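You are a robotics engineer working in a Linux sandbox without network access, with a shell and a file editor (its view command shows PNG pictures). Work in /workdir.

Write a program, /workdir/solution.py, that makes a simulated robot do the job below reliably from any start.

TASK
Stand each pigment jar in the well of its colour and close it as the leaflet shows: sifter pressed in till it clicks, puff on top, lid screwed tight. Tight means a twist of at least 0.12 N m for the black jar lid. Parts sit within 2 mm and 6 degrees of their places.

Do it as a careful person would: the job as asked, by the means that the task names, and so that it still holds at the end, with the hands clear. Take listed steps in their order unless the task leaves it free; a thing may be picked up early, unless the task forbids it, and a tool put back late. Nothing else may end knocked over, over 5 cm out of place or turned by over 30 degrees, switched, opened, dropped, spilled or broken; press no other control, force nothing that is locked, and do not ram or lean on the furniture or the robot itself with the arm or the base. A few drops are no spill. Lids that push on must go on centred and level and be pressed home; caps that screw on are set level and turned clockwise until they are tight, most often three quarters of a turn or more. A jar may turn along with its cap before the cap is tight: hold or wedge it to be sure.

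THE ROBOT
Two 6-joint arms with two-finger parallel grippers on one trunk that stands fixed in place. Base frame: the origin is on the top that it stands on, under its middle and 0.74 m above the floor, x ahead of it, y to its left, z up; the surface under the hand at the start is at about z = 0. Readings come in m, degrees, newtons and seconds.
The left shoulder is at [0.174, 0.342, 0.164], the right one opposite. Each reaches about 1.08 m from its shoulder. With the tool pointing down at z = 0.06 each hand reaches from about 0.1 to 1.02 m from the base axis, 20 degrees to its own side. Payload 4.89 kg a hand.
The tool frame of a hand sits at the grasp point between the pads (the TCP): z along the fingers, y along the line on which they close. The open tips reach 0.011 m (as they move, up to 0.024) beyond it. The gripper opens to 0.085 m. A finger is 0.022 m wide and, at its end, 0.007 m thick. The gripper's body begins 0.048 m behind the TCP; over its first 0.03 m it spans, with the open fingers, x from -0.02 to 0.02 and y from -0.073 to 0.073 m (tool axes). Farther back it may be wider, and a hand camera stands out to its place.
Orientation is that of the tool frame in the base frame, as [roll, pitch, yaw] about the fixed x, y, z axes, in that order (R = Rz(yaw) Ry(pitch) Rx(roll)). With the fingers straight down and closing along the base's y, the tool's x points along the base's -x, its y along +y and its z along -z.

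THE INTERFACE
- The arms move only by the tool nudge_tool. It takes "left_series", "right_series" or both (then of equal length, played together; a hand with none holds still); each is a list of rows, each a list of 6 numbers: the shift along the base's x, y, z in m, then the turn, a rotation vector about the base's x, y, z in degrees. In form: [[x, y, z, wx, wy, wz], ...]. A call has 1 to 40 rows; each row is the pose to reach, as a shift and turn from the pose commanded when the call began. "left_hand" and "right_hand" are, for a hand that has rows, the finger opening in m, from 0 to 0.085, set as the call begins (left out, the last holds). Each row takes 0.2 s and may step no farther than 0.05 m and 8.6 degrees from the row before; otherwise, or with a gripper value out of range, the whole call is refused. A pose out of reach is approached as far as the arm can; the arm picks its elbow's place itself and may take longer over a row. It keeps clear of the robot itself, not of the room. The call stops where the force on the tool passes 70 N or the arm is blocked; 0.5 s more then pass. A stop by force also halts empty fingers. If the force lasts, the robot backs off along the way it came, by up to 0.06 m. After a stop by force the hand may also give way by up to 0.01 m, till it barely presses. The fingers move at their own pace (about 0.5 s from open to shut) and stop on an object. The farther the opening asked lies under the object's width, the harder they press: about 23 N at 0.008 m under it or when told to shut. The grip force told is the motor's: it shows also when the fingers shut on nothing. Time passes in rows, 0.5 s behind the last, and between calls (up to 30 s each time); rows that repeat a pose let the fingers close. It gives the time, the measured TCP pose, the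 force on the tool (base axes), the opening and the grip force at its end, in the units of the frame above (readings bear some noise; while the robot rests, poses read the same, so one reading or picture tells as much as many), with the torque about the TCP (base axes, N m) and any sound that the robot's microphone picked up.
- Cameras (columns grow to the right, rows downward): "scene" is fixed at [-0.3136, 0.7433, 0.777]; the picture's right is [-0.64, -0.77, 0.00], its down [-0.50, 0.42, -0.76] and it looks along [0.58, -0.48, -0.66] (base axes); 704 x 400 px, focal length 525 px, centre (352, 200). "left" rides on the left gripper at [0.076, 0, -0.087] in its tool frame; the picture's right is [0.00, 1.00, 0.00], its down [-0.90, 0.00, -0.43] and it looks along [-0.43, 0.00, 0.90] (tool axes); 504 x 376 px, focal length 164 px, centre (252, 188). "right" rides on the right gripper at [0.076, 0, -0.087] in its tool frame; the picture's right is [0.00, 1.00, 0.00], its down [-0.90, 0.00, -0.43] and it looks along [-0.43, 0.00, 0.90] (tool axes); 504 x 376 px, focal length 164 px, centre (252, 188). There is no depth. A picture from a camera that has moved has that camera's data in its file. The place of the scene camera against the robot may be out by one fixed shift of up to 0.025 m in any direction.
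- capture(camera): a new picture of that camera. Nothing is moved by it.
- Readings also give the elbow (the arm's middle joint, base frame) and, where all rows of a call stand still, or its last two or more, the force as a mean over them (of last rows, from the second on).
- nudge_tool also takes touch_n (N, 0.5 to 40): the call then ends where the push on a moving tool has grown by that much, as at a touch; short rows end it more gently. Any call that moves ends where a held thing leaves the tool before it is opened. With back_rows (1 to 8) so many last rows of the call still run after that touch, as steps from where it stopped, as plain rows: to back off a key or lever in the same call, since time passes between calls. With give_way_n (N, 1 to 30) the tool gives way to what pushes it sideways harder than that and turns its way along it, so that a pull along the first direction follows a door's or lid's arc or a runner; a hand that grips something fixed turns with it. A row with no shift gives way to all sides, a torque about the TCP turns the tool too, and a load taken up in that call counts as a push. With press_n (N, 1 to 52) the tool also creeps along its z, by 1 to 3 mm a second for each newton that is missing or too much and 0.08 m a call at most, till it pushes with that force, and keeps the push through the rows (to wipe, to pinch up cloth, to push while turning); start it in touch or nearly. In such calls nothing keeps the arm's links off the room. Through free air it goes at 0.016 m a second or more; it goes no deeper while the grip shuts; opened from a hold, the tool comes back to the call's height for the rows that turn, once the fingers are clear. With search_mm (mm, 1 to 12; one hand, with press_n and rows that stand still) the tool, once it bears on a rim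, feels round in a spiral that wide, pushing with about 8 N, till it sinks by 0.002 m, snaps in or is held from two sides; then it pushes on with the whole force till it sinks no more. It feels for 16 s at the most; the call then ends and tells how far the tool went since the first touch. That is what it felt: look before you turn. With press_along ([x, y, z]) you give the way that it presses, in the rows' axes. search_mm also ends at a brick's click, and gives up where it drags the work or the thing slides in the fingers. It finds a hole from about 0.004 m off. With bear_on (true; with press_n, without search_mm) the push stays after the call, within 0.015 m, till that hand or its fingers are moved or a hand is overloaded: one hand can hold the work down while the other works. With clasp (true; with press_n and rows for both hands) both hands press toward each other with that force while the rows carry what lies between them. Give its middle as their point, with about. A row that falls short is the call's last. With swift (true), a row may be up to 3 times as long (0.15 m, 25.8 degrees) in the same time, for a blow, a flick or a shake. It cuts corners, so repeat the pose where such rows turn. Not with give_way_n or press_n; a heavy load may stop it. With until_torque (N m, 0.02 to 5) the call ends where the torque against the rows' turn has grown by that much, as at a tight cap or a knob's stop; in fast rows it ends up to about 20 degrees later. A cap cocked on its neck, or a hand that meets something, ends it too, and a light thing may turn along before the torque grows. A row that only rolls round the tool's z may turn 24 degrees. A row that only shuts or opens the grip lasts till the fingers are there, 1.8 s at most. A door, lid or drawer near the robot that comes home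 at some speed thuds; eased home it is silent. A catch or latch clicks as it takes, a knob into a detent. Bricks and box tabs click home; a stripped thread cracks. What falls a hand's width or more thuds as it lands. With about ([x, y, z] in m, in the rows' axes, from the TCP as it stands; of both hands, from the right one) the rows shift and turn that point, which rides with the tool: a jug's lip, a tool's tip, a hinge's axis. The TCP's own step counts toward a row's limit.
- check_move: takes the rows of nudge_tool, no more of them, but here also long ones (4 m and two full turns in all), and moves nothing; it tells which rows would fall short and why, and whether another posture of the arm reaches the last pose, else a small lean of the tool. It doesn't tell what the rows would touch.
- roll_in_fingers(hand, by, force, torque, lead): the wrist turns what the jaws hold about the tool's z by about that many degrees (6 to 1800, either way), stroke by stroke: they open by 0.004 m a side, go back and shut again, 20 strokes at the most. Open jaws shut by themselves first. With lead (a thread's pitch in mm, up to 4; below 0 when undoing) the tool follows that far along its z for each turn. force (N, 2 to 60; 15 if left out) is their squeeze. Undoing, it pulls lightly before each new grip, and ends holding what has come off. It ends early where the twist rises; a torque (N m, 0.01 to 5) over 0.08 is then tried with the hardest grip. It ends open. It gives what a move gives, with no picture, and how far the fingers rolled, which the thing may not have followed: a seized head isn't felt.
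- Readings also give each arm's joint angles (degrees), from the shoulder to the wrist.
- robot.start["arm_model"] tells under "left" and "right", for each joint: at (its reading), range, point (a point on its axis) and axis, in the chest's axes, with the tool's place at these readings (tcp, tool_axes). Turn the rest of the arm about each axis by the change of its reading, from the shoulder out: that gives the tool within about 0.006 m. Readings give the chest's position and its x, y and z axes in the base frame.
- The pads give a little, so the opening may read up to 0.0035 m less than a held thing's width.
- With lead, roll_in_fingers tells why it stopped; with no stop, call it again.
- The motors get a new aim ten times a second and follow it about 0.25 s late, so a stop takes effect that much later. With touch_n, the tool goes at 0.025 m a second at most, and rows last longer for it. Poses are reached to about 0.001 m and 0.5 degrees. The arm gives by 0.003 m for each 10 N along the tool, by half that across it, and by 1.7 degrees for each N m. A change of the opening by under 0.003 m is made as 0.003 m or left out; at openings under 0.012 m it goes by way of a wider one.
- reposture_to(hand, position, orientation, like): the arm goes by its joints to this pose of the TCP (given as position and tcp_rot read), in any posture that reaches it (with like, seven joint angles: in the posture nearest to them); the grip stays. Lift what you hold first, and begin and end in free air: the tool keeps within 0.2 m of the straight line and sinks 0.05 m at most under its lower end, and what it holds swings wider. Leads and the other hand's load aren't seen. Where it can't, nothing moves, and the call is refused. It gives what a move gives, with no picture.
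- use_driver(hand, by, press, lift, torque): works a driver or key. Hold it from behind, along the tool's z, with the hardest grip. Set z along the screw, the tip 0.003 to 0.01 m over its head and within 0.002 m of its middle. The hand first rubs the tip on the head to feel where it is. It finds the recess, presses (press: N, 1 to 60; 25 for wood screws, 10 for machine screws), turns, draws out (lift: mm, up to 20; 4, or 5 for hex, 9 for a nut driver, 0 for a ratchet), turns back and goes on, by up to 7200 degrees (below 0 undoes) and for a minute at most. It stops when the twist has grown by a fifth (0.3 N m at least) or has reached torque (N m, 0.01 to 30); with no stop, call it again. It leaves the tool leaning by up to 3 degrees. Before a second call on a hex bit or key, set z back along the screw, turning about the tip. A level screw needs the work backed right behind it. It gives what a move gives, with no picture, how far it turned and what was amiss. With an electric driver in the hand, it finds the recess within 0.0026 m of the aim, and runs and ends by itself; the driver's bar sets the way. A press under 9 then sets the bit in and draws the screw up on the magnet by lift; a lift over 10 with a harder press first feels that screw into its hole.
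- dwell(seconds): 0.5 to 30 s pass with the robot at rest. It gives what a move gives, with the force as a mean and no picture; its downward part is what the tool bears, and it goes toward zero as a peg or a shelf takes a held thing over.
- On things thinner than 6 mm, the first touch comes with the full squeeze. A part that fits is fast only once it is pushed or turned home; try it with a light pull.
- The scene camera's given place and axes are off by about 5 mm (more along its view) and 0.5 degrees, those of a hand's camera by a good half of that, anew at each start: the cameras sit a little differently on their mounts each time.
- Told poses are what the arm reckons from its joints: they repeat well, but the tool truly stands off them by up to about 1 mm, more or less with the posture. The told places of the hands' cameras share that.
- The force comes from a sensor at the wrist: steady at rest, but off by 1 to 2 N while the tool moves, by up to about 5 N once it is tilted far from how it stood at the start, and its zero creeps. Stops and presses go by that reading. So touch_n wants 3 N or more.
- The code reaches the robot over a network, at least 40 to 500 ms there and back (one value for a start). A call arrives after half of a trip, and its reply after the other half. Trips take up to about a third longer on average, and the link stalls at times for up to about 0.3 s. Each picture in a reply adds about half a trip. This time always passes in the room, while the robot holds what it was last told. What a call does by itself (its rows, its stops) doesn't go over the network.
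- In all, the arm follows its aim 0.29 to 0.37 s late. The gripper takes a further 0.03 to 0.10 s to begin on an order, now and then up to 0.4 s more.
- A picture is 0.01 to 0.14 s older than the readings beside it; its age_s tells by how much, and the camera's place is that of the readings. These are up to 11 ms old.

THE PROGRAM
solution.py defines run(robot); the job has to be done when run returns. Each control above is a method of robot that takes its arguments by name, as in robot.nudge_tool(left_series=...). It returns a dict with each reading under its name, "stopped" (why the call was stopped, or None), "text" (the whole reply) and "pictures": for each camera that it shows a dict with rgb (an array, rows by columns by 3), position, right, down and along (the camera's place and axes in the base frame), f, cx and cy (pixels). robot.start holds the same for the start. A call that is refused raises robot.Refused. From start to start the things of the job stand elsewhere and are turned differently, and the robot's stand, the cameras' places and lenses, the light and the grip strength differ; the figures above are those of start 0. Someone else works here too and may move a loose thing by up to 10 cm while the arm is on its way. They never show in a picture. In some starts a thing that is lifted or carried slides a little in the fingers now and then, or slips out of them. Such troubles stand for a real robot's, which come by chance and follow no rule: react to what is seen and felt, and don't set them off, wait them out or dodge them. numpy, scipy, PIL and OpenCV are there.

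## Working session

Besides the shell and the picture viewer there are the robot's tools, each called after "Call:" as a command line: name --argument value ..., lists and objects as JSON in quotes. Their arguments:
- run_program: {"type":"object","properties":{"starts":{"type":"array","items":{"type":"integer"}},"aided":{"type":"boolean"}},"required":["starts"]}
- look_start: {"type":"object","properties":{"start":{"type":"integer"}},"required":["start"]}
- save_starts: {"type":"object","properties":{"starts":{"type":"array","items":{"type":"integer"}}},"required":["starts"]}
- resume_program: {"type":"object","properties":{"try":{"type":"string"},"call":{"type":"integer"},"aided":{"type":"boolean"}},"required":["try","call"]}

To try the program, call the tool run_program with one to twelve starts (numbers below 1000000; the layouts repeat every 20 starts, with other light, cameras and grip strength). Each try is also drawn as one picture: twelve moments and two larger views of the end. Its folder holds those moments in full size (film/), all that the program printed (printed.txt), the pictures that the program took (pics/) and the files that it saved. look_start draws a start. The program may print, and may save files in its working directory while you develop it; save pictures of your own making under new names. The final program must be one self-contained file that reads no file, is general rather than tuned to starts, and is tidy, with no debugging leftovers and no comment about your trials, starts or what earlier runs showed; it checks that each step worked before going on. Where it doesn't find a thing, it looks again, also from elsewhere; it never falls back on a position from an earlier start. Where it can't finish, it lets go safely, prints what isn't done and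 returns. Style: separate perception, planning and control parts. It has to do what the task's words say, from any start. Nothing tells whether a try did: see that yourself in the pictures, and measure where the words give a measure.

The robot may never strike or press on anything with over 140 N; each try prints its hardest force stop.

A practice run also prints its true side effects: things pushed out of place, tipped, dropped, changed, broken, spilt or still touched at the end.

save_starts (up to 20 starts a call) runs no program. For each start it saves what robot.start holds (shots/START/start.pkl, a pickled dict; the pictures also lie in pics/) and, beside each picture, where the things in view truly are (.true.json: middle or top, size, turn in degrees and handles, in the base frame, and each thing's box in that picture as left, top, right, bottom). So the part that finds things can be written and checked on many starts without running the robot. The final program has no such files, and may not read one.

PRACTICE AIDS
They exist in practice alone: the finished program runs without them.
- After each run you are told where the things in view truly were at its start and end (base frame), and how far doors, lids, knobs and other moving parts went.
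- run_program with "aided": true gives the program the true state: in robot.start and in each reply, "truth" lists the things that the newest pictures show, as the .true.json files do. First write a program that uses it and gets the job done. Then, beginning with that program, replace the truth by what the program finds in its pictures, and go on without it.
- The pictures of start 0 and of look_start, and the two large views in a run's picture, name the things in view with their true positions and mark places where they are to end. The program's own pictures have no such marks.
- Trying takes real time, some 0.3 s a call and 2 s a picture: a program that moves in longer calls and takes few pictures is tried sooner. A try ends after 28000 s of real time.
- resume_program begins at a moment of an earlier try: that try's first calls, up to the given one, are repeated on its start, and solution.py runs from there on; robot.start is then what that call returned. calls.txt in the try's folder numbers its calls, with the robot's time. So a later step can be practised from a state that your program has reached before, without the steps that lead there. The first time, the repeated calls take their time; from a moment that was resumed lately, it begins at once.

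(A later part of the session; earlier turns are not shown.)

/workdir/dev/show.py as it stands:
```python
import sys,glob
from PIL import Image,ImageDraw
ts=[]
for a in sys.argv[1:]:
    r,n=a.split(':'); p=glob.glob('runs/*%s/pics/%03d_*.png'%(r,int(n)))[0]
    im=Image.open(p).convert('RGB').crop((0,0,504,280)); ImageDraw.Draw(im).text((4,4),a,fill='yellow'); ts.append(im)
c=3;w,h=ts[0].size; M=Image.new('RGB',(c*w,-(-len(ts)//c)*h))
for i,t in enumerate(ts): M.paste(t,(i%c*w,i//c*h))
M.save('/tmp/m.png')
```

View /tmp/m.png

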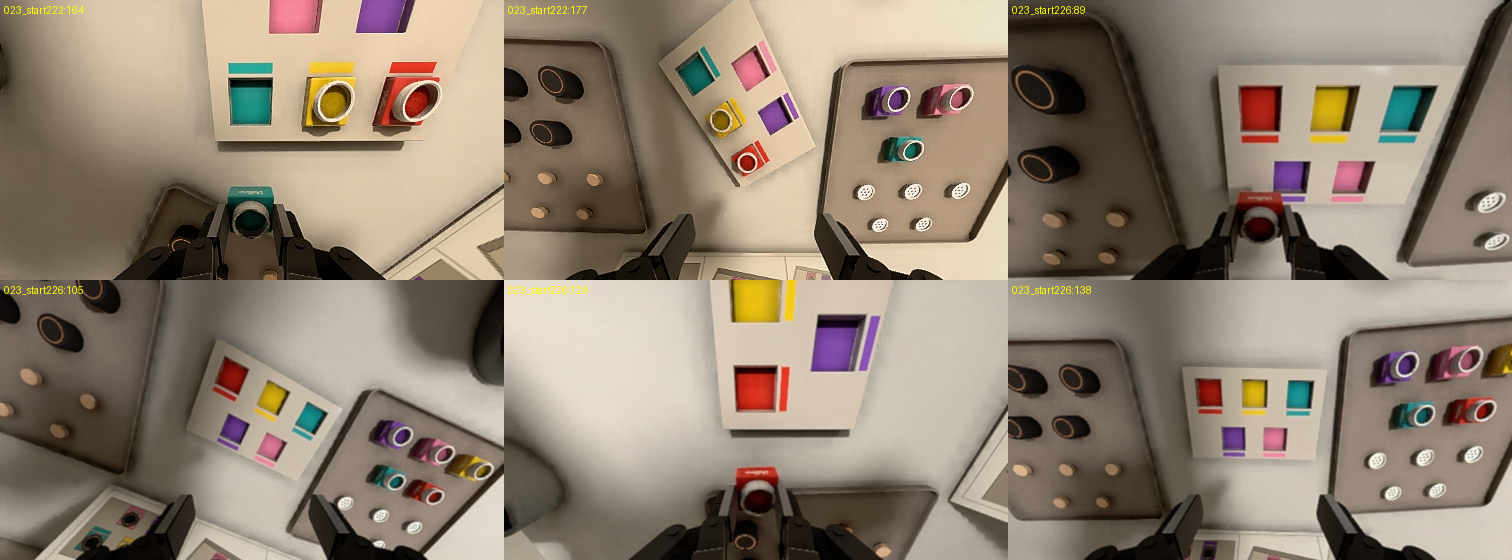

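```bash
cd /workdir && cat src/f_*
```

```text
# ======================================================================================
# The job
# ======================================================================================

EMPTY, JAR_IN, SIFTER_ON, SIFTER_IN, PUFF_ON, LID_ON, LID_TIGHT = range(7)
STEP_NAMES = ("not in its well", "no sifter", "sifter not pressed in", "no puff", "no lid", "lid not tight")
STACK_TOPS = (0.032, 0.038, 0.0435, 0.0435, 0.047, 0.056, 0.056)
BROUGHT = {JAR_IN: JAR, SIFTER_ON: SIFTER, PUFF_ON: PUFF, LID_ON: LID}
TOPMOST = {JAR_IN: (JAR, JAR.seat), SIFTER_ON: (SIFTER, SIFTER.seat), SIFTER_IN: (SIFTER, SIFTER_HOME),
           LID_ON: (LID, LID.seat), LID_TIGHT: (LID, LID_HOME)}
PASSES = ((JAR_IN,), (SIFTER_ON, SIFTER_IN), (PUFF_ON,), (LID_ON, LID_TIGHT))
ATTEMPTS = 8
IN_PLACE = 0.0025       # how far off its axis a seated part may seem
MOST_SLIDE = 0.009      # how far a part may have slid up between the fingers
TIGHT = 0.24            # N m, twice what is asked for
THREAD_TURN = 1070.0    # from a lid that rests on the neck to one that is down


@dataclass
class Load:
    """A part in the fingers: its foot in the tool's frame, and the pose that it was taken in."""
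    part: Part
    offset: np.ndarray
    taken: Pose

    def pose_for(self, foot, like):
        return replace(like, tcp=foot - like.axes @ self.offset)


class Job:
    def __init__(self, robot):
        self.hands = [Hand(robot, side) for side in ("right", "left")]
        self.hand = None
        self.load = None
        self.scene = Scene()
        self.searches = 0
        self.in_doubt = False     # whether the well at hand may be otherwise than last seen
        self.failed_grasps = []
        self.failed_stances = []
        self.lid_turns = [0.0] * len(WELLS)
        self.reasons = {}

    # ---- the order of work ----

    def run(self):
        self.get_ready()
        for stages in (*PASSES, sum(PASSES, ())):   # the last pass takes up what is left undone
            for well, stage in product(range(len(WELLS)), stages):
                if self.scene.progress[well] == stage - 1:
                    self.advance(well, stage)

    def advance(self, well, stage):
        """Brings a well to the next stage, trying again after a setback."""
        step = {SIFTER_IN: self.press, LID_TIGHT: self.screw}.get(stage, self.bring)
        self.failed_grasps, self.failed_stances = [], []
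        self.in_doubt = well in self.reasons
        for _ in range(ATTEMPTS):
            try:
                if not (self.in_doubt and self.take_stock(well, stage)):
                    step(well)
                self.scene.progress[well] = stage
                self.reasons.pop(well, None)
                return
            except Setback as setback:
                self.reasons[well] = str(setback)
                self.let_go()
                if isinstance(setback, DeadEnd):
                    return

    def let_go(self):
        """Puts back what the hand holds, opens it and lifts it clear."""
        load, self.load = self.load, None
        if not self.hand:
            return
        with suppress(Setback):
            if load and self.hand.hold_force:
                self.put_back(load)
        with suppress(Setback):
            self.hand.release(min(0.085, float(self.hand.read("width")) + FINGER_ROOM))
            self.hand.rise(0.11)

    def finish(self):
        """Leaves the hands clear and tells what is not done."""
        self.let_go()
        with suppress(Setback):
            self.rest()
        names = self.scene.block.colours if self.scene.block else list(HUES)
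        for well, progress in enumerate(self.scene.progress):
            if progress < LID_TIGHT:
                print(f"Not done: {names[well]} jar, {STEP_NAMES[progress]} ({self.reasons.get(well, 'not begun')}).")
        if min(self.scene.progress) == LID_TIGHT:
            print("All five jars stand in their wells, closed tight.")

    # ---- the two arms ----

    def get_ready(self):
        """Clears the table of both arms, then lets each calibrate its camera and look over its tray."""
        for self.hand in self.hands:
            x, y, z = self.hand.pose.tcp
            self.hand.travel(replace(self.hand.pose, tcp=np.array([min(x, 0.40), y, max(z, 0.25)])))
            self.rest()
        for hand in list(self.hands):
            self.use(hand)
            if self.calibrate_camera():
                self.survey(hand.arm.lookouts()[0])
            else:
                self.hands.remove(hand)
        if not self.hands:
            raise Setback("no camera could be calibrated on the block")

    def rest(self):
        if self.hand:
            self.hand.rise(0.12)
            self.hand.travel(*self.hand.arm.way_to_rest(), opening=0.085)
            self.hand = None

    def use(self, hand):
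        if hand is not self.hand:
            self.rest()
            self.hand = hand
            hand.travel(*hand.arm.way_to_rest()[-2::-1])

    def choose(self, options):
        """Takes up the arm with the cheapest option within its reach; options(arm) lists (cost, poses...)."""
        lists = {hand: sorted(options(hand.arm), key=lambda option: option[0]) for hand in self.hands}
        for hand in sorted(self.hands, key=lambda hand: lists[hand][0][0] + 0.6 * (hand is not self.hand)):
            for cost, *poses in lists[hand][:24]:
                if cost < 14:
                    self.use(hand)
                    way = [stop for pose in poses for stop in (pose.shifted(UP * 0.05), pose, pose.shifted(UP * 0.05))]
                    if hand.reaches(way):
                        return poses
        raise Setback("neither arm can get there")

    def stand_over(self, well, height, leans=(0,)):
        """Takes up an arm that can hold its TCP at that height over a well. Gives the pose."""
        point = lifted(self.scene.axes[well], height)
        pose, = self.choose(lambda arm: self.scene.stances(arm, point, self.failed_stances, leans))
        self.failed_stances.append(pose.yaw)
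        return pose

    def cruising(self, pose, kind):
        """The pose at the height at which a part in the fingers clears everything on the table."""
        top = STACK_TOPS[min(LID_TIGHT, max(self.scene.progress) + 1)]
        height = grasp_pose(kind, UP * (top + 0.016), pose.yaw, pose.lean).tcp[2]
        return replace(pose, tcp=lifted(pose.tcp, height))

    # ---- looking ----

    def look_from(self, pose, opening=None):
        self.hand.travel(pose, opening=opening)
        return self.hand.look()

    def look_down(self, pose, kind, point, opening=None, unlike=None):
        """Looks at a point from as nearly above it as is safe, with the hand turned as in pose."""
        high = self.cruising(pose, kind)
        self.hand.rise(high.tcp[2])
        sights = self.scene.sights(self.hand.arm, high, point, unlike)[:12]
        return self.look_from(next((sight for sight in sights if self.hand.reaches([sight])), high), opening)

    def survey(self, pose):
        view = self.look_from(pose, 0.085)
        self.scene.update(view, WORK_AREA)
        return view

    def lookouts(self):
        """The arm's lookouts, with the hand turned otherwise from one search to the next."""
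        self.searches += 1
        return self.hand.arm.lookouts((25, 0, -25)[self.searches % 3])

    def refit_block(self, view):
        """Takes the block's place from the view. Tells whether the view shows it."""
        fit = find_block(view, self.scene.block)
        if fit:
            self.scene.set_block(fit[0])
        return bool(fit)

    def seek_block(self):
        """Looks for the block, from one place after another."""
        own, *others = self.lookouts()
        self.hand.rise(0.11)
        if not any(self.hand.reaches([pose]) and self.refit_block(self.look_from(pose, 0.085))
                   for pose in (*others, own)):
            raise Setback("the block was not found")

    def calibrate_camera(self):
        """Finds how the hand's camera sits on its mount, from views of the block. Tells whether it did."""
        for _ in range(3):
            with suppress(Setback):
                self.seek_block()
                views = [self.look_from(pose) for pose in self.scene.calibration_poses(self.hand.arm)
                         if self.hand.reaches([pose])]
                sightings = [(view, fit) for view in views if (fit := find_block(view, self.scene.block))]
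                if len(sightings) >= 5:
                    mount, block, misfit = calibrate(sightings)
                    if misfit < 0.0005:
                        self.hand.mount = mount
                        self.scene.set_block(block)
                        return True
        return False

    def seek_part(self, kind, well):
        """The loose part of a kind that suits a well and lies nearest; where none is known, both arms look."""
        def known():
            return [part for part in self.scene.loose if part.kind is kind and self.scene.block.suits(well, part)]

        for hand in sorted(self.hands, key=lambda hand: (hand.arm.side == "left") != (kind in (JAR, SIFTER))):
            if not known():
                self.use(hand)
                hand.rise(0.11)
                for pose in self.lookouts():
                    if not known() and hand.reaches([pose]):
                        self.scene.add_strays(self.survey(pose), kind)
        if not known():
            raise DeadEnd(f"no loose {kind.name} was found")
        return min(known(), key=lambda part: apart(part.foot, self.scene.axes[well]))

    def recognise(self, view, well, stage, leeway):
        """The axis of a well if the view shows the well at that stage and about where it was, else None."""
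        expected = self.scene.axes[well]
        if stage == EMPTY:
            axis = self.scene.axes[well] if self.refit_block(view) else None
        elif stage == PUFF_ON:
            axis = find_padded_neck(view, expected)
        else:
            kind, height = TOPMOST[stage]
            part = find_near(view, kind, lifted(expected, height))
            axis = part.foot[:2] if part and self.scene.block.suits(well, part, 5.0) else None
        return axis if axis is not None and apart(axis, expected) < leeway else None

    def inspect(self, well, stage, pose, opening=None, leeway=0.006):
        """Looks down on a well, checks that it is at that stage and where it was, and gives its axis."""
        kind = self.load.part.kind if self.load else SIFTER
        self.in_doubt = True
        view = self.look_down(pose, kind, lifted(self.scene.axes[well], STACK_TOPS[stage]), opening)
        axis = self.recognise(view, well, stage, leeway)
        if axis is None:
            self.failed_stances.append(pose.yaw)
            raise Setback("the well does not look as it should")
        self.scene.axes[well] = axis
        return axis

    def take_stock(self, well, stage):
        """After a setback: finds the block anew, and any stray part. Tells whether a part brought is in its place."""
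        self.use(self.hand or self.hands[0])
        self.seek_block()
        pose = self.stand_over(well, 0.08, (0, 10, 20))
        view = self.look_down(pose, LID, lifted(self.scene.axes[well], STACK_TOPS[stage]), 0.06)
        self.refit_block(view)
        if stage in BROUGHT:
            kind, axis = BROUGHT[stage], self.scene.axes[well]
            self.scene.update(view, WORK_AREA)
            if self.recognise(view, well, stage, IN_PLACE) is not None:
                self.scene.forget(axis)
                return True
            self.scene.add_strays(view, kind)
            askew = find_near(view, kind, lifted(axis, kind.seat + 0.004), 0.018)
            if askew:
                self.scene.add(askew)
            elif self.recognise(view, well, stage - 1, IN_PLACE) is None:
                raise Setback("the well does not look as it should")
        self.in_doubt = False
        return False

    # ---- carrying a part ----

    def bring(self, well):
        """Fetches the next part for a well and sets it into its place."""
        stage = self.scene.progress[well]
        kind = BROUGHT[stage + 1]
        part = self.seek_part(kind, well)
        self.scene.forget(part.foot)
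        seat = Part(kind, lifted(self.scene.axes[well], kind.seat), self.scene.block.yaw)
        pick, place = self.choose(
            lambda arm: self.scene.transfers(arm, part, seat, self.failed_grasps, self.failed_stances))
        self.take(*self.approach(part, pick))
        axis = self.inspect(well, stage, place)
        if kind is JAR:
            place = replace(place, yaw=place.yaw + wrap(self.scene.block.yaw - place.yaw, 90))
        self.set_down(lifted(axis, kind.seat), place, STACK_TOPS[stage] if stage else BLOCK_TOP)
        self.inspect(well, stage + 1, place, leeway=IN_PLACE)

    def approach(self, part, pick):
        """Brings the open fingers over a part and measures it from two sides. Gives it and the grasp."""
        kind, scene = part.kind, self.scene
        clearance = UP * (max(0.04, part.foot[2] + kind.height + 0.012) - part.foot[2] - kind.bite)
        far = self.look_down(pick, kind, part.foot + UP * kind.mark, kind.width + FINGER_ROOM, pick.shifted(clearance))
        scene.update(far, around(part.foot, 0.11))
        seen = find_near(far, kind, part.foot)
        if not seen or seen.colour != part.colour or abs(wrap(seen.yaw - part.yaw, 90)) > 10:
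            raise Setback(f"the {kind.name} was moved")
        yaw = pick.yaw + (wrap(seen.yaw - pick.yaw, 90) if kind is JAR else 0)
        grasp = grasp_pose(kind, seen.foot, yaw, pick.lean)
        if scene.crowding(grasp, seen) > 0.002 and not self.failed_grasps:
            self.failed_grasps.append(yaw)
            raise Setback(f"something is in the way of the {kind.name}")

        above = grasp.shifted(clearance)
        self.hand.travel(self.cruising(above, kind), above)
        near = self.hand.look()
        again = find_near(near, kind, seen.foot)
        foot = again and triangulate(kind, (far, seen.foot), (near, again.foot))
        if not again or not -0.003 < foot[2] < part.foot[2] + 0.008:
            scene.forget(seen.foot)
            raise Setback(f"the {kind.name} was moved")
        return replace(seen, foot=foot), grasp_pose(kind, foot, yaw, pick.lean)

    def take(self, part, grasp):
        """Sinks over a part, grips it and lifts it."""
        hand = self.hand
        hand.travel(replace(grasp, tcp=lifted(grasp.tcp, hand.height)))
        if hand.lower(grasp.tcp[2], 0.003) and hand.height > grasp.tcp[2] + 0.003:
            self.failed_grasps.append(grasp.yaw)
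            raise Setback(f"the fingers met something beside the {part.kind.name}")
        hand.grip(part.kind)
        offset = hand.rotation.inv().apply(part.foot - hand.read("position")) * [1, 0, 1]
        self.load, self.in_doubt = Load(part, offset, grasp), True
        self.scene.forget(part.foot)
        hand.rise(self.cruising(grasp, part.kind).tcp[2])

    def set_down(self, seat, place, rim):
        """Lowers the load past a rim at that height onto its seat, and lets go.

        A touch too high up means that the part has slid down in the fingers or stands on the rim.
        """
        hand, kind = self.hand, self.load.part.kind
        above = self.load.pose_for(lifted(seat, rim + 0.010), place)
        hand.travel(self.cruising(above, kind), above)
        goal = self.load.pose_for(seat, place).tcp[2]
        corner = np.interp(place.lean, [0, 15], [0.0, 0.002])   # leaning fingers touch down sooner
        bears = hand.lower(goal - MOST_SLIDE, 0.0012, kind.push, slack=MOST_SLIDE + corner + 0.002)
        if not bears or hand.height > goal + corner + kind.play:
            raise Setback(f"the {kind.name} did not go into its place")
        hand.release(kind.width + FINGER_ROOM)
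        self.load = None

    def put_back(self, load):
        """Stands a load where it was taken from, or failing that, on whatever lies beneath."""
        hand, back = self.hand, load.pose_for(load.part.foot, load.taken)
        with suppress(Setback):
            high = self.cruising(back, load.part.kind)
            hand.rise(high.tcp[2])
            hand.travel(high, back.shifted(UP * 0.02))
            self.scene.add(load.part)
        if hand.hold_force:
            hand.lower(back.tcp[2] - 0.012, 0.0015, slack=0.014)

    # ---- closing a jar ----

    def press(self, well):
        """Presses the sifter in with the shut fingers till it clicks."""
        top = SIFTER.seat + SIFTER.height + tip_reach(0.0)
        pose = self.stand_over(well, top)
        pose = replace(pose, tcp=lifted(self.inspect(well, SIFTER_ON, pose, 0.0), top))
        hand = self.hand
        hand.travel(self.cruising(pose, SIFTER), pose.shifted(UP * 0.005))
        hand.sounds = ""
        for force in (22.0, 34.0):
            bears = hand.lower(top - 0.018, 0.0015, force, slack=0.02)
            sunk = top - hand.height
            hand.rise(top + 0.008)
            if "snap" in hand.sounds or "click" in hand.sounds:
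                return
        if not (bears and 0.0005 < sunk < 0.003):
            raise Setback("the sifter did not click")

    def screw(self, well):
        """Turns the lid down, stroke by stroke, till it is tight."""
        def grip_pose(yaw):
            down = LID_PITCH * np.clip(self.lid_turns[well], 0, THREAD_TURN) / 360
            return grasp_pose(LID, lifted(axis, LID.seat - down), yaw, 0)

        axis = self.scene.axes[well]
        pose = self.stand_over(well, grip_pose(0).tcp[2])
        axis = self.inspect(well, LID_ON if self.lid_turns[well] < THREAD_TURN / 2 else LID_TIGHT, pose,
                            LID.width + FINGER_ROOM)
        hand = self.hand
        first, last = self.scene.sweep(hand.arm, pose)
        hand.travel(self.cruising(grip_pose(first), LID), grip_pose(first).shifted(UP * 0.018))
        if hand.lower(grip_pose(first).tcp[2], 0.003):
            raise Setback("the fingers met something beside the lid")
        while True:
            angle, torque = self.stroke(first - last, THREAD_TURN - self.lid_turns[well])
            if torque >= TIGHT and self.lid_turns[well] + angle < THREAD_TURN - 200:
                hand.twist(-angle, 8.0)
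                raise Setback("the lid jammed before it was down")
            self.lid_turns[well] += angle
            hand.release(LID.width + FINGER_ROOM, lift=0.0012)
            if torque >= TIGHT:
                break
            if self.lid_turns[well] > 2 * THREAD_TURN:
                raise Setback("the lid turns without getting tight")
            hand.twist(-angle, 20.0)
            hand.travel(grip_pose(first))
        self.inspect(well, LID_TIGHT, hand.pose)

    def stroke(self, span, to_go):
        """Grips the lid and turns it by span at most, slowly near the thread's end. Gives the angle and twist."""
        hand = self.hand
        zero = hand.read("torque")[2]
        hand.grip(LID)
        angle, stopped = 0.0, False
        for end, step in ((min(span, to_go - 40), 16.0), (min(span, max(to_go, 0) + 60), 3.0)):
            if not stopped and end > angle + 3:
                turn, stopped = hand.twist(end - angle, step, press_n=4.0, until_torque=0.07)
                angle += turn
        torque = hand.read("torque")[2] - zero
        while (stopped or torque > 0.08) and torque < TIGHT and angle < span + 10:
            angle += hand.twist(float(np.interp(torque, [0.11, 0.17], [5.0, 0.8])), 2.5)[0]
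            torque = hand.read("torque")[2] - zero
        return angle, torque


def run(robot):
    job = Job(robot)
    try:
        job.run()
    except Setback as setback:
        print(f"Stopped: {setback}.")
    finally:
        job.finish()
```

```bash
cd /workdir && ls runs/023_start222 && sed -n 158,182p runs/023_start222/calls.txt | cut -c1-330; echo; sed -n 84,140p runs/023_start226/calls.txt | cut -c1-260; cat runs/023_start222/printed.txt | head -40
```

```text
calls.txt
film
film.png
pics
printed.txt
solution.py
158 276.6 s capture
159 279.6 s nudge_tool
160 279.6 s capture
161 281.3 s nudge_tool
162 284.5 s nudge_tool
163 286.2 s nudge_tool
164 288.2 s nudge_tool
165 288.2 s check_move
166 291.4 s nudge_tool
167 291.5 s capture
168 294.1 s nudge_tool
169 298.8 s nudge_tool
170 300.4 s nudge_tool
171 302.1 s nudge_tool
172 302.2 s check_move
173 304.2 s nudge_tool
174 304.2 s capture
175 304.6 s check_move
176 305.7 s nudge_tool
177 305.8 s check_move
178 308.8 s nudge_tool
179 308.8 s capture
180 311.6 s nudge_tool
181 311.7 s capture
182 313.4 s nudge_tool

84 160.6 s capture
85 161.0 s check_move
86 161.2 s check_move
87 164.3 s nudge_tool
88 164.4 s capture
89 167.4 s check_move
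90 167.6 s check_move
91 171.9 s nudge_tool
92 172.0 s capture
93 174.9 s nudge_tool
94 175.1 s capture
95 176.8 s nudge_tool
96 179.9 s nudge_tool
97 181.6 s nudge_tool
98 183.6 s nudge_tool
99 183.7 s check_move
100 188.2 s nudge_tool
101 188.3 s capture
102 190.8 s nudge_tool
103 194.0 s nudge_tool
104 195.6 s nudge_tool
105 197.3 s nudge_tool
106 202.2 s nudge_tool
107 204.7 s nudge_tool
108 205.8 s nudge_tool
109 207.4 s nudge_tool
110 209.3 s nudge_tool
111 209.4 s check_move
112 213.2 s nudge_tool
113 213.3 s capture
114 213.7 s check_move
115 213.8 s check_move
116 217.6 s nudge_tool
117 217.7 s capture
118 221.4 s check_move
119 221.5 s check_move
120 226.3 s nudge_tool
121 226.4 s capture
122 229.5 s nudge_tool
123 229.6 s capture
124 231.3 s nudge_tool
125 234.4 s nudge_tool
126 236.1 s nudge_tool
127 238.1 s nudge_tool
128 238.2 s check_move
129 242.3 s nudge_tool
130 242.5 s capture
131 245.0 s nudge_tool
132 249.8 s nudge_tool
133 251.1 s nudge_tool
134 252.8 s nudge_tool
135 253.0 s check_move
136 254.9 s nudge_tool
137 255.0 s capture
138 256.9 s nudge_tool
139 257.0 s check_move
140 262.0 s nudge_tool
All five jars stand in their wells, closed tight.
```

```bash
cd /workdir; cat dev/build.sh; ls dev
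```

```text
#!/bin/sh
cd /workdir; cat src/[a-f]_*.py > /tmp/core.py; cp /tmp/core.py solution.py
[ "$1" = final ] || cat dev/z_trace.py >> solution.py
python -m py_compile solution.py && (python -m pyflakes /tmp/core.py 2>/dev/null; wc -l /tmp/core.py)
base.py
build.sh
calib_study.py
calls.py
caps.py
crops.py
ed.py
ends.py
fin.py
inhand.py
mont.py
mounts.pkl
odd.py
puffs.py
raw.py
sets.py
sheet.py
show.py
slides.py
t_block.py
t_conf.py
t_dark.py
t_dark2.py
t_fp.py
t_pad.py
t_parts.py
t_puff.py
t_recall.py
t_stress.py
t_survey.py
t_var.py
t_why.py
tr.sh
util.py
views.py
z_trace.py
```

```bash
cd /workdir && cat dev/caps.py; python dev/caps.py runs/023_start226 | cut -c1-1500; ls runs/023_start228/pics | sed -n 60,90p | tr '\n' ' '; echo; ls runs/023_start229/pics | sed -n 60,90p | tr '\n' ' '; echo; ls runs/023_start222/pics | head -30 | tr '\n' ' '; echo; ls runs/023_start227/pics | head -30| tr '\n' ' '; echo;  ls runs/023_start228/pics | tail -12| tr '\n' ' '
```

```text
import glob,sys,re,json,numpy as np
r=sys.argv[1]
L=[l.split() for l in open(r+'/calls.txt')]
caps=[(int(l[0]),float(l[1])) for l in L if l[3]=='capture']
P=sorted([p for p in glob.glob(r+'/pics/*.json') if not p.split('/')[-1].startswith('000')],key=lambda s:int(s.split('/')[-1].split('_')[0]))
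out=[]
for (n,t),p in zip(caps,P):
    j=json.load(open(p)); out.append('%s c%d %s'%(p.split('/')[-1][:5],n,' '.join('%.2f'%v for v in j['position'])))
for i in range(0,len(out),4): print(' | '.join(out[i:i+4]))
011_r c8 0.30 0.16 0.26 | 015_r c11 0.34 0.12 0.22 | 018_r c14 0.34 0.12 0.17 | 022_r c17 0.25 0.15 0.17
025_r c20 0.29 0.12 0.22 | 029_r c23 0.34 0.08 0.17 | 032_r c26 0.28 0.16 0.17 | 036_r c29 0.28 0.16 0.22
039_r c31 0.32 -0.13 0.26 | 046_l c36 0.31 0.19 0.26 | 050_l c39 0.29 0.12 0.22 | 053_l c42 0.29 0.12 0.17
057_l c45 0.31 0.22 0.17 | 060_l c48 0.28 0.17 0.22 | 064_l c51 0.25 0.11 0.17 | 067_l c54 0.32 0.19 0.17
071_l c57 0.32 0.19 0.22 | 073_l c59 0.32 0.46 0.26 | 078_l c63 0.31 0.46 0.17 | 080_l c65 0.23 0.45 0.15
089_l c72 0.28 0.09 0.17 | 105_l c84 0.31 0.13 0.26 | 109_l c88 0.28 0.09 0.17 | 114_l c92 0.31 0.46 0.17
116_l c94 0.23 0.45 0.15 | 124_l c101 0.28 0.09 0.17 | 138_l c113 0.30 0.16 0.26 | 143_l c117 0.28 0.09 0.17
147_l c121 0.31 0.46 0.17 | 150_l c123 0.23 0.46 0.15 | 158_l c130 0.28 0.09 0.17 | 165_l c137 0.28 0.09 0.17
170_l c141 0.33 0.49 0.26 | 174_l c145 0.27 0.49 0.19 | 177_l c147 0.19 0.49 0.17 | 184_l c154 0.28 0.15 0.19
192_l c161 0.28 0.15 0.19 | 197_l c166 0.31 0.38 0.18 | 200_l c168 0.24 0.38 0.15 | 205_l c173 0.33 0.43 0.26
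209_l c177 0.30 0.46 0.18 | 211_l c179 0.24 0.45 0.16 | 219_l c186 0.29 0.21 0.18 | 227_l c193 0.29 0.22 0.18
231_l c197 0.32 0.46 0.26 | 235_l c201 0.25 0.34 0.19 | 238_l c203 0.20 0.34 0.17 | 245_l c210 0.35 0.12 0.19
253_l c217 0.35 0.12 0.18 | 258_l c222 0.27 0.42 0.19 | 260_l c224 0.20 0.41 0.17 | 268_l c231 0.35 0.18 0.19
275_l c238 0.35 0.18 0.19 | 280_l c242 0.38 0.35 0.17 | 282_l c244 0.31 0.35 0.15 | 289_l c251 0.28 0.09 0.17
297_l c258 0.28 0.09 0.17 | 301_l c262 0.29 0.09 0.17 | 309_l c270 0.39 0.32 0.18 | 311_l c272 0.37 0.39 0.15
319_l c279 0.29 0.15 0.18 | 326_l c286 0.29 0.15 0.18 | 330_l c290 0.29 0.15 0.18 | 339_l c298 0.38 0.42 0.18
341_l c300 0.31 0.39 0.15 | 348_l c307 0.29 0.21 0.18 | 356_l c314 0.29 0.22 0.18 | 360_l c318 0.29 0.22 0.18
368_l c326 0.44 0.47 0.18 | 370_l c328 0.47 0.41 0.16 | 378_l c335 0.35 0.12 0.18 | 385_l c342 0.35 0.12 0.18
389_l c346 0.35 0.12 0.18 | 398_l c354 0.37 0.50 0.18 | 400_l c356 0.32 0.45 0.15 | 407_l c363 0.35 0.18 0.18
415_l c370 0.35 0.18 0.18 | 419_l c374 0.35 0.18 0.18 | 427_l c382 0.40 -0.08 0.18 | 429_l c384 0.36 -0.02 0.15
436_l c391 0.28 0.09 0.18 | 445_l c399 0.28 0.09 0.18 | 450_l c404 0.39 -0.19 0.18 | 452_l c406 0.38 -0.12 0.15
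459_l c413 0.29 0.15 0.18 | 467_l c420 0.29 0.15 0.19 | 471_l c424 0.40 -0.16 0.18 | 473_l c426 0.35 -0.10 0.15
480_l c433 0.29 0.21 0.19 | 488_l c440 0.29 0.21 0.19 | 494_l c446 0.43 -0.19 0.18 | 496_l c448 0.46 -0.12 0.15
503_l c455 0.35 0.12 0.18 | 510_l c462 0.35 0.12 0.19 | 523_l c474 0.38 -0.21 0.18 | 525_l c476 0.35 -0.18 0.15
532_l c483 0.35 0.18 0.18 | 539_l c490 0.35 0.18 0.19 | 544_l c495 0.27 -0.08 0.19 | 546_l c497 0.23 -0.02 0.15
554_l c504 0.29 0.09 0.19 | 561_l c511 0.29 0.09 0.19 | 565_l c515 0.29 0.09 0.19 | 609_l c557 0.29 0.09 0.19
614_l c562 0.33 -0.12 0.19 | 616_l c564 0.28 -0.07 0.15 | 623_l c571 0.29 0.15 0.19 | 631_l c578 0.29 0.15 0.18
635_l c582 0.29 0.15 0.18 | 677_l c623 0.29 0.15 0.19 | 682_l c628 0.27 -0.16 0.19 | 684_l c630 0.23 -0.09 0.15
692_l c637 0.29 0.21 0.19 | 699_l c644 0.29 0.21 0.19 | 703_l c648 0.29 0.21 0.19 | 745_l c689 0.29 0.21 0.19
750_l c694 0.33 -0.19 0.19 | 753_l c696 0.29 -0.13 0.15 | 760_l c703 0.35 0.12 0.19 | 767_l c710 0.35 0.12 0.19
771_l c714 0.35 0.12 0.19 | 814_l c756 0.35 0.12 0.19 | 819_l c761 0.27 -0.23 0.19 | 821_l c763 0.23 -0.17 0.15
829_l c770 0.35 0.18 0.19 | 836_l c777 0.35 0.18 0.19 | 840_l c781 0.35 0.18 0.18 | 883_l c823 0.35 0.18 0.19
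129_left.png 131_left.json 131_left.png 139_left.json 139_left.png 148_left.json 148_left.png 153_left.json 153_left.png 157_left.json 157_left.png 161_left.json 161_left.png 163_left.json 163_left.png 171_left.json 171_left.png 179_left.json 179_left.png 184_left.json 184_left.png 186_left.json 186_left.png 194_left.json 194_left.png 202_left.json 202_left.png 206_left.json 206_left.png 208_left.json 208_left.png 
129_left.png 131_left.json 131_left.png 139_left.json 139_left.png 148_left.json 148_left.png 152_left.json 152_left.png 156_left.json 156_left.png 160_left.json 160_left.png 162_left.json 162_left.png 170_left.json 170_left.png 178_left.json 178_left.png 183_left.json 183_left.png 186_left.json 186_left.png 193_left.json 193_left.png 201_left.json 201_left.png 205_left.json 205_left.png 208_left.json 208_left.png 
000_left.json 000_left.png 000_right.json 000_right.png 000_scene.json 000_scene.png 011_right.json 011_right.png 015_right.json 015_right.png 018_right.json 018_right.png 022_right.json 022_right.png 025_right.json 025_right.png 028_right.json 028_right.png 032_right.json 032_right.png 036_right.json 036_right.png 040_right.json 040_right.png 044_right.json 044_right.png 047_right.json 047_right.png 051_right.json 051_right.png 
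000_left.json 000_left.png 000_right.json 000_right.png 000_scene.json 000_scene.png 011_right.json 011_right.png 015_right.json 015_right.png 018_right.json 018_right.png 022_right.json 022_right.png 025_right.json 025_right.png 028_right.json 028_right.png 032_right.json 032_right.png 036_right.json 036_right.png 040_right.json 040_right.png 044_right.json 044_right.png 047_right.json 047_right.png 051_right.json 051_right.png 
783_right.json 783_right.png 785_right.json 785_right.png 792_right.json 792_right.png 799_right.json 799_right.png 803_right.json 803_right.png 845_right.json 845_right.png 
```

```bash
cd /workdir && python dev/caps.py runs/023_start228 | tr '|' '\n' | awk '{n=$1+0} n>=400 && n<=470' ; echo; python dev/caps.py runs/023_start229 | tr '|' '\n' | awk '{n=$1+0} n>=365 && n<=440'; echo;  python dev/caps.py runs/023_start228 | tr '|' '\n' | awk '{n=$1+0} n>=755'; for s in 222 227; do echo $s; python dev/caps.py runs/023_start$s | tr '|' '\n' | awk '{n=$1+0} n<=110' | tr '\n' '|'; echo; done
```

```text
 406_l c362 0.39 0.13 0.19
410_l c366 0.38 -0.11 0.18 
 412_l c368 0.33 -0.05 0.15 
 420_l c375 0.33 0.14 0.18 
 427_l c382 0.33 0.14 0.19
431_l c386 0.44 -0.14 0.18 
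 433_l c388 0.39 -0.09 0.15 
 445_l c399 0.31 0.19 0.26 
 449_l c403 0.43 0.18 0.19
453_l c407 0.45 0.00 0.18 
 455_l c409 0.41 0.07 0.15 
 462_l c416 0.43 0.18 0.18 
 470_l c423 0.43 0.18 0.19

372_l c329 0.26 0.25 0.18 
 377_l c334 0.38 -0.02 0.18 
 379_l c336 0.38 -0.09 0.15 
 387_l c343 0.32 0.22 0.18
394_l c350 0.32 0.22 0.19 
 399_l c355 0.30 0.16 0.26 
 403_l c359 0.32 0.23 0.19 
 407_l c363 0.32 0.23 0.18
410_l c365 0.24 0.24 0.17 
 418_l c373 0.32 0.23 0.18 
 425_l c380 0.32 0.22 0.19 
 429_l c384 0.39 -0.12 0.19
432_l c386 0.33 -0.07 0.15 
 439_l c393 0.38 0.20 0.18 

 771_l c714 0.43 0.18 0.18
779_r c721 0.33 -0.16 0.26 
 783_r c725 0.25 -0.04 0.19 
 785_r c727 0.19 -0.09 0.15 
 792_r c734 0.37 0.20 0.19
799_r c741 0.37 0.20 0.18 
 803_r c745 0.37 0.20 0.18 
 845_r c786 0.37 0.20 0.19
222
011_r c8 0.30 0.16 0.26 | 015_r c11 0.36 0.10 0.22 | 018_r c14 0.36 0.10 0.17 | 022_r c17 0.26 0.14 0.17|025_r c20 0.31 0.10 0.22 | 028_r c23 0.36 0.07 0.17 | 032_r c26 0.30 0.15 0.17 | 036_r c29 0.30 0.15 0.22|040_r c32 0.31 0.19 0.26 | 044_r c35 0.31 0.11 0.22 | 047_r c38 0.31 0.11 0.17 | 051_r c41 0.21 0.14 0.17|054_r c44 0.26 0.11 0.22 | 057_r c47 0.31 0.08 0.17 | 061_r c50 0.25 0.16 0.17 | 065_r c53 0.25 0.16 0.22|067_r c55 0.32 -0.13 0.26 | 074_l c60 0.31 0.13 0.26 | 078_l c63 0.25 0.11 0.22 | 081_l c66 0.25 0.11 0.17|085_l c69 0.27 0.21 0.17 | 088_l c72 0.24 0.16 0.22 | 091_l c75 0.21 0.11 0.17 | 095_l c78 0.29 0.18 0.17|098_l c81 0.29 0.18 0.22 | 101_l c83 0.32 0.46 0.26 | 105_l c87 0.33 0.45 0.17 | 108_l c89 0.26 0.45 0.15|
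227
011_r c8 0.30 0.16 0.26 | 015_r c11 0.29 0.14 0.22 | 018_r c14 0.29 0.15 0.17 | 022_r c17 0.19 0.17 0.17|025_r c20 0.24 0.14 0.22 | 028_r c23 0.30 0.11 0.17 | 032_r c26 0.23 0.18 0.17 | 036_r c29 0.23 0.19 0.22|040_r c32 0.31 0.19 0.26 | 044_r c35 0.24 0.14 0.22 | 047_r c38 0.24 0.14 0.17 | 051_r c41 0.14 0.16 0.17|054_r c44 0.19 0.13 0.22 | 057_r c47 0.25 0.11 0.17 | 061_r c50 0.17 0.18 0.17 | 065_r c53 0.17 0.18 0.22|068_r c55 0.32 -0.13 0.26 | 075_l c60 0.31 0.13 0.26 | 078_l c63 0.18 0.15 0.22 | 081_l c66 0.18 0.15 0.17|085_l c69 0.21 0.25 0.17 | 088_l c72 0.18 0.20 0.22 | 091_l c75 0.15 0.14 0.17 | 095_l c78 0.22 0.21 0.17|098_l c81 0.22 0.21 0.22 | 101_l c83 0.32 0.46 0.26 | 106_l c87 0.32 0.50 0.17 | 108_l c89 0.32 0.42 0.15|
```

```bash
cd /workdir && python dev/show.py 023_start228:433 023_start228:445 023_start228:453 023_start229:387 023_start229:394 023_start229:403 023_start222:11 023_start222:15 023_start222:18 023_start227:11 023_start227:15 023_start227:18; sed -n 388,399p runs/023_start228/calls.txt
```

```text
388 727.9 s capture
389 729.9 s nudge_tool
390 733.1 s nudge_tool
391 735.0 s nudge_tool
392 737.1 s nudge_tool
393 737.5 s check_move
394 740.0 s nudge_tool
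395 741.7 s nudge_tool
396 743.2 s nudge_tool
397 743.6 s check_move
398 746.3 s nudge_tool
399 746.6 s capture
```

View /tmp/m.png

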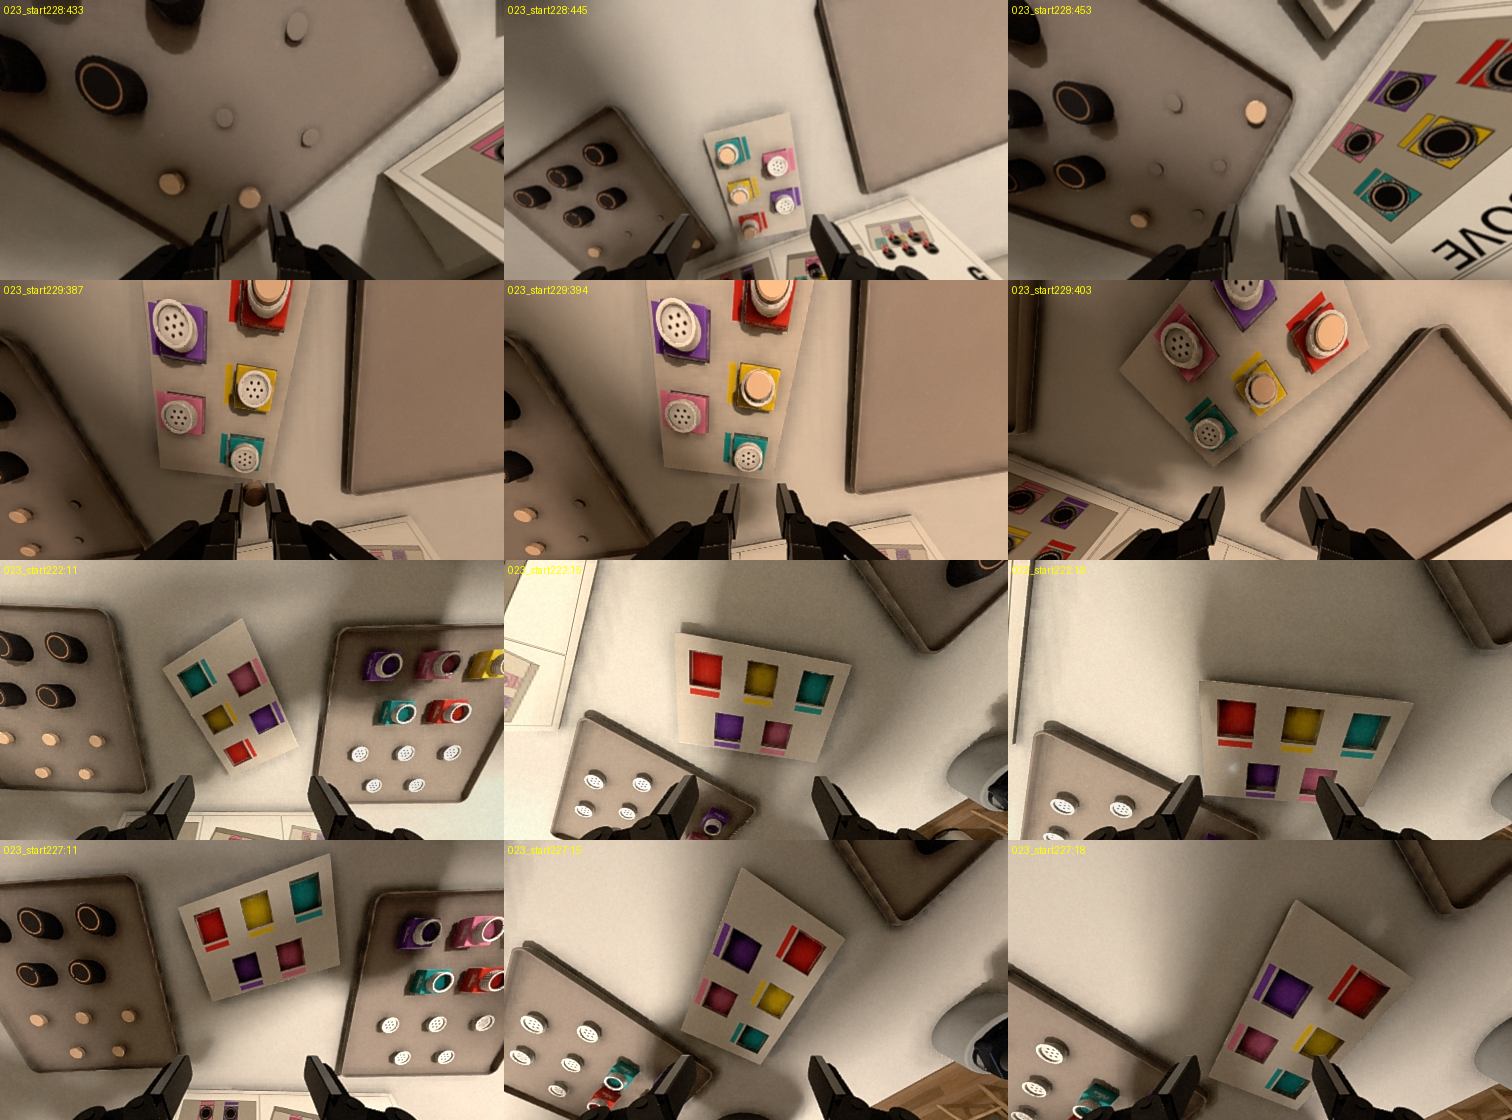

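```bash
cd /workdir && python dev/show.py 023_start222:22 023_start222:25 023_start222:28 023_start222:32 023_start222:36 023_start222:40 023_start227:22 023_start227:25 023_start227:28 023_start227:32 023_start227:36 023_start227:40
python - <<'E'
import numpy as np
for s in (222,223,229,220):
    L=[l.split() for l in open(f'/workdir/runs/023_start{s}/calls.txt')]
    t=np.array([float(l[1]) for l in L]); caps=[i for i,l in enumerate(L) if l[3]=='capture']
    g=max(zip(caps,caps[1:]),key=lambda p:p[1]-p[0])
    print(s,g,' '.join('%.1f'%d for d in np.diff(t[g[0]:g[1]+1])))
E
```

```text
222 (793, 890) 6.3 2.2 1.7 7.0 1.4 3.7 1.6 1.7 4.6 1.4 3.9 1.6 1.8 1.0 1.4 1.4 1.3 1.4 1.4 1.3 1.4 1.3 1.4 1.3 1.4 1.4 1.3 1.4 1.4 1.3 1.4 1.3 1.4 1.3 1.4 1.4 1.3 1.4 1.3 1.4 1.4 1.3 1.4 1.4 1.3 1.4 1.4 1.3 1.3 1.4 1.4 1.3 1.4 1.4 1.3 1.4 1.3 1.4 1.4 1.3 1.4 1.3 1.4 1.4 1.3 1.4 1.3 1.4 1.4 1.3 1.4 4.0 1.5 1.8 4.1 3.4 1.4 1.3 1.2 1.1 1.2 1.1 1.2 1.2 1.1 1.2 1.1 1.2 1.2 1.1 1.2 1.1 1.4 1.8 0.0 2.0 0.1
223 (448, 519) 6.2 2.2 1.7 4.9 1.3 3.8 1.5 1.7 6.0 1.3 3.9 1.4 1.7 4.2 1.3 1.2 1.3 1.3 1.2 1.3 1.3 1.2 1.3 1.3 1.3 1.2 1.3 1.3 1.3 1.2 1.3 1.3 1.3 1.3 1.2 1.3 1.2 1.3 1.3 1.3 1.2 1.3 1.3 1.2 3.9 1.5 1.7 4.0 3.3 1.2 1.3 1.1 1.1 1.0 1.1 1.1 1.1 1.1 1.0 1.1 1.1 1.1 1.0 1.1 1.1 1.1 1.2 1.7 0.1 1.9 0.1
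229 (531, 605) 6.6 2.6 2.0 6.4 1.6 4.2 1.7 2.1 5.5 1.6 4.2 1.8 1.9 7.2 1.6 4.2 1.8 1.9 2.4 1.6 1.6 1.8 1.5 1.6 1.6 1.6 1.5 1.6 1.6 1.6 1.5 1.6 1.6 1.6 1.5 1.6 1.6 1.6 1.5 1.6 1.5 1.6 1.5 1.6 1.6 1.7 1.5 1.6 1.5 1.6 1.6 1.5 1.6 1.6 1.6 1.3 1.4 1.4 1.4 2.2 1.4 1.3 1.5 2.3 1.3 1.4 1.4 1.4 1.3 1.6 2.0 0.3 2.2 0.3
220 (429, 470) 6.4 2.4 1.8 5.8 1.3 4.0 1.6 1.8 4.6 1.4 4.0 1.6 1.8 6.2 1.4 3.8 1.6 1.8 3.4 3.2 1.4 1.4 1.2 1.2 1.2 1.2 1.2 1.2 1.2 1.2 1.2 1.1 1.2 1.2 1.2 1.2 1.4 1.8 0.1 2.0 0.1
```

View /tmp/m.png

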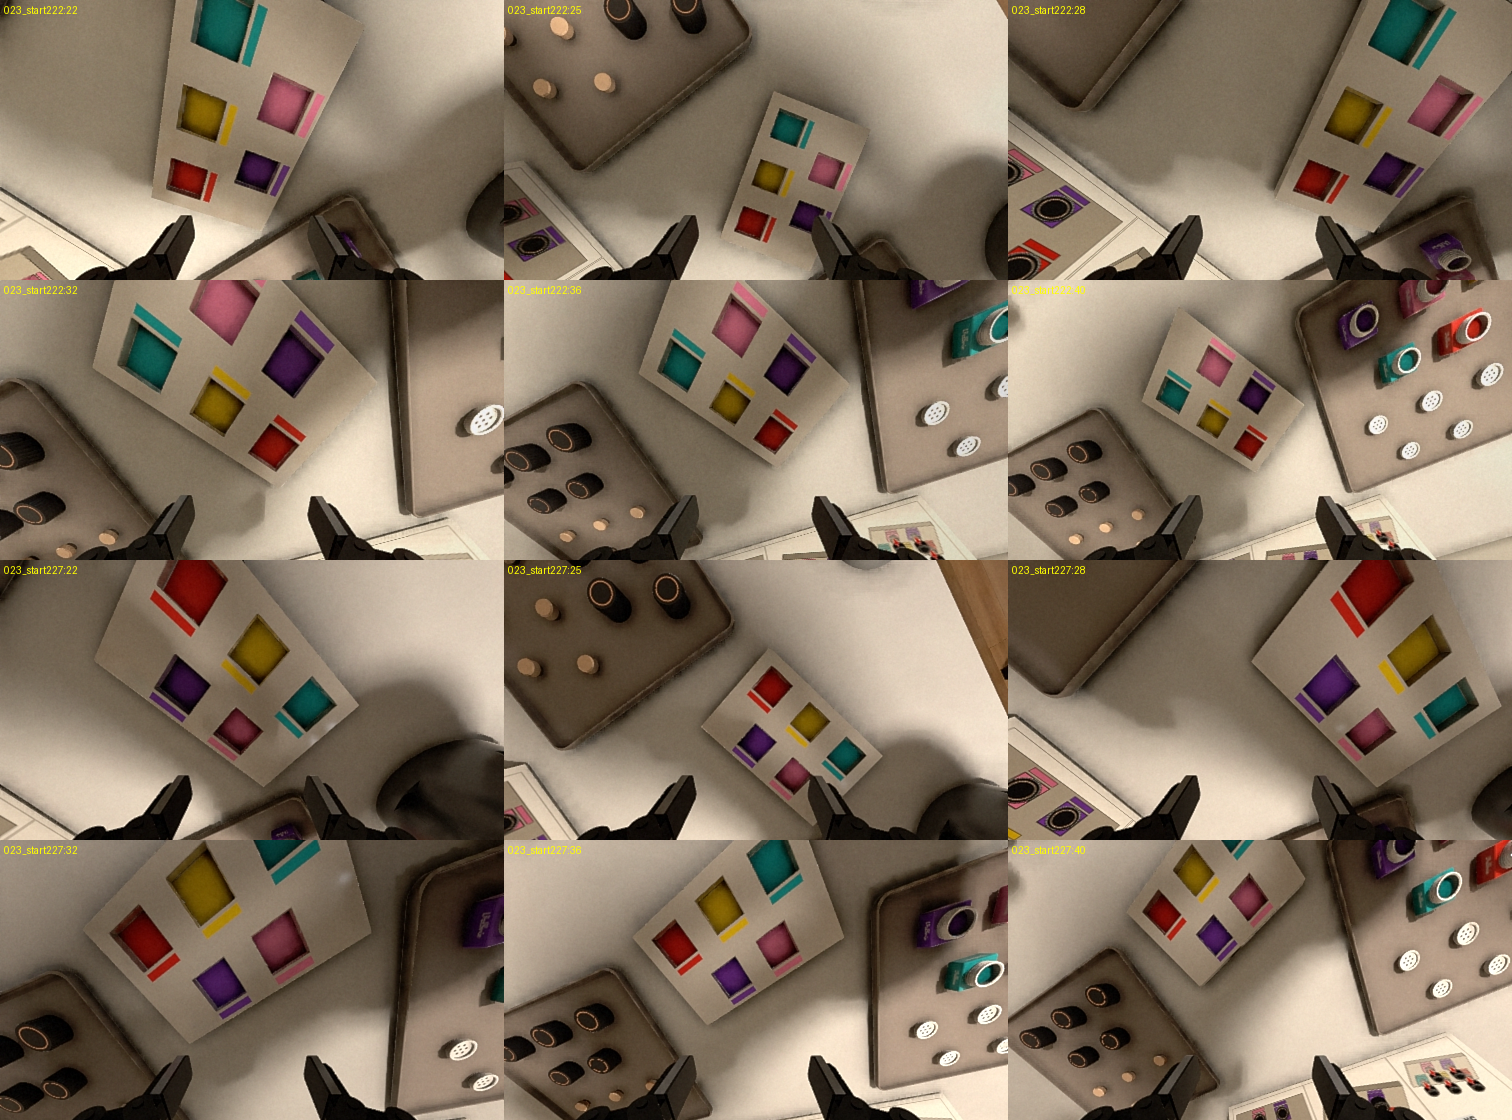

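```bash
cd /workdir
md5sum solution.py
```

```text
43227212e77caa01f63154e174eacb43  solution.py
```

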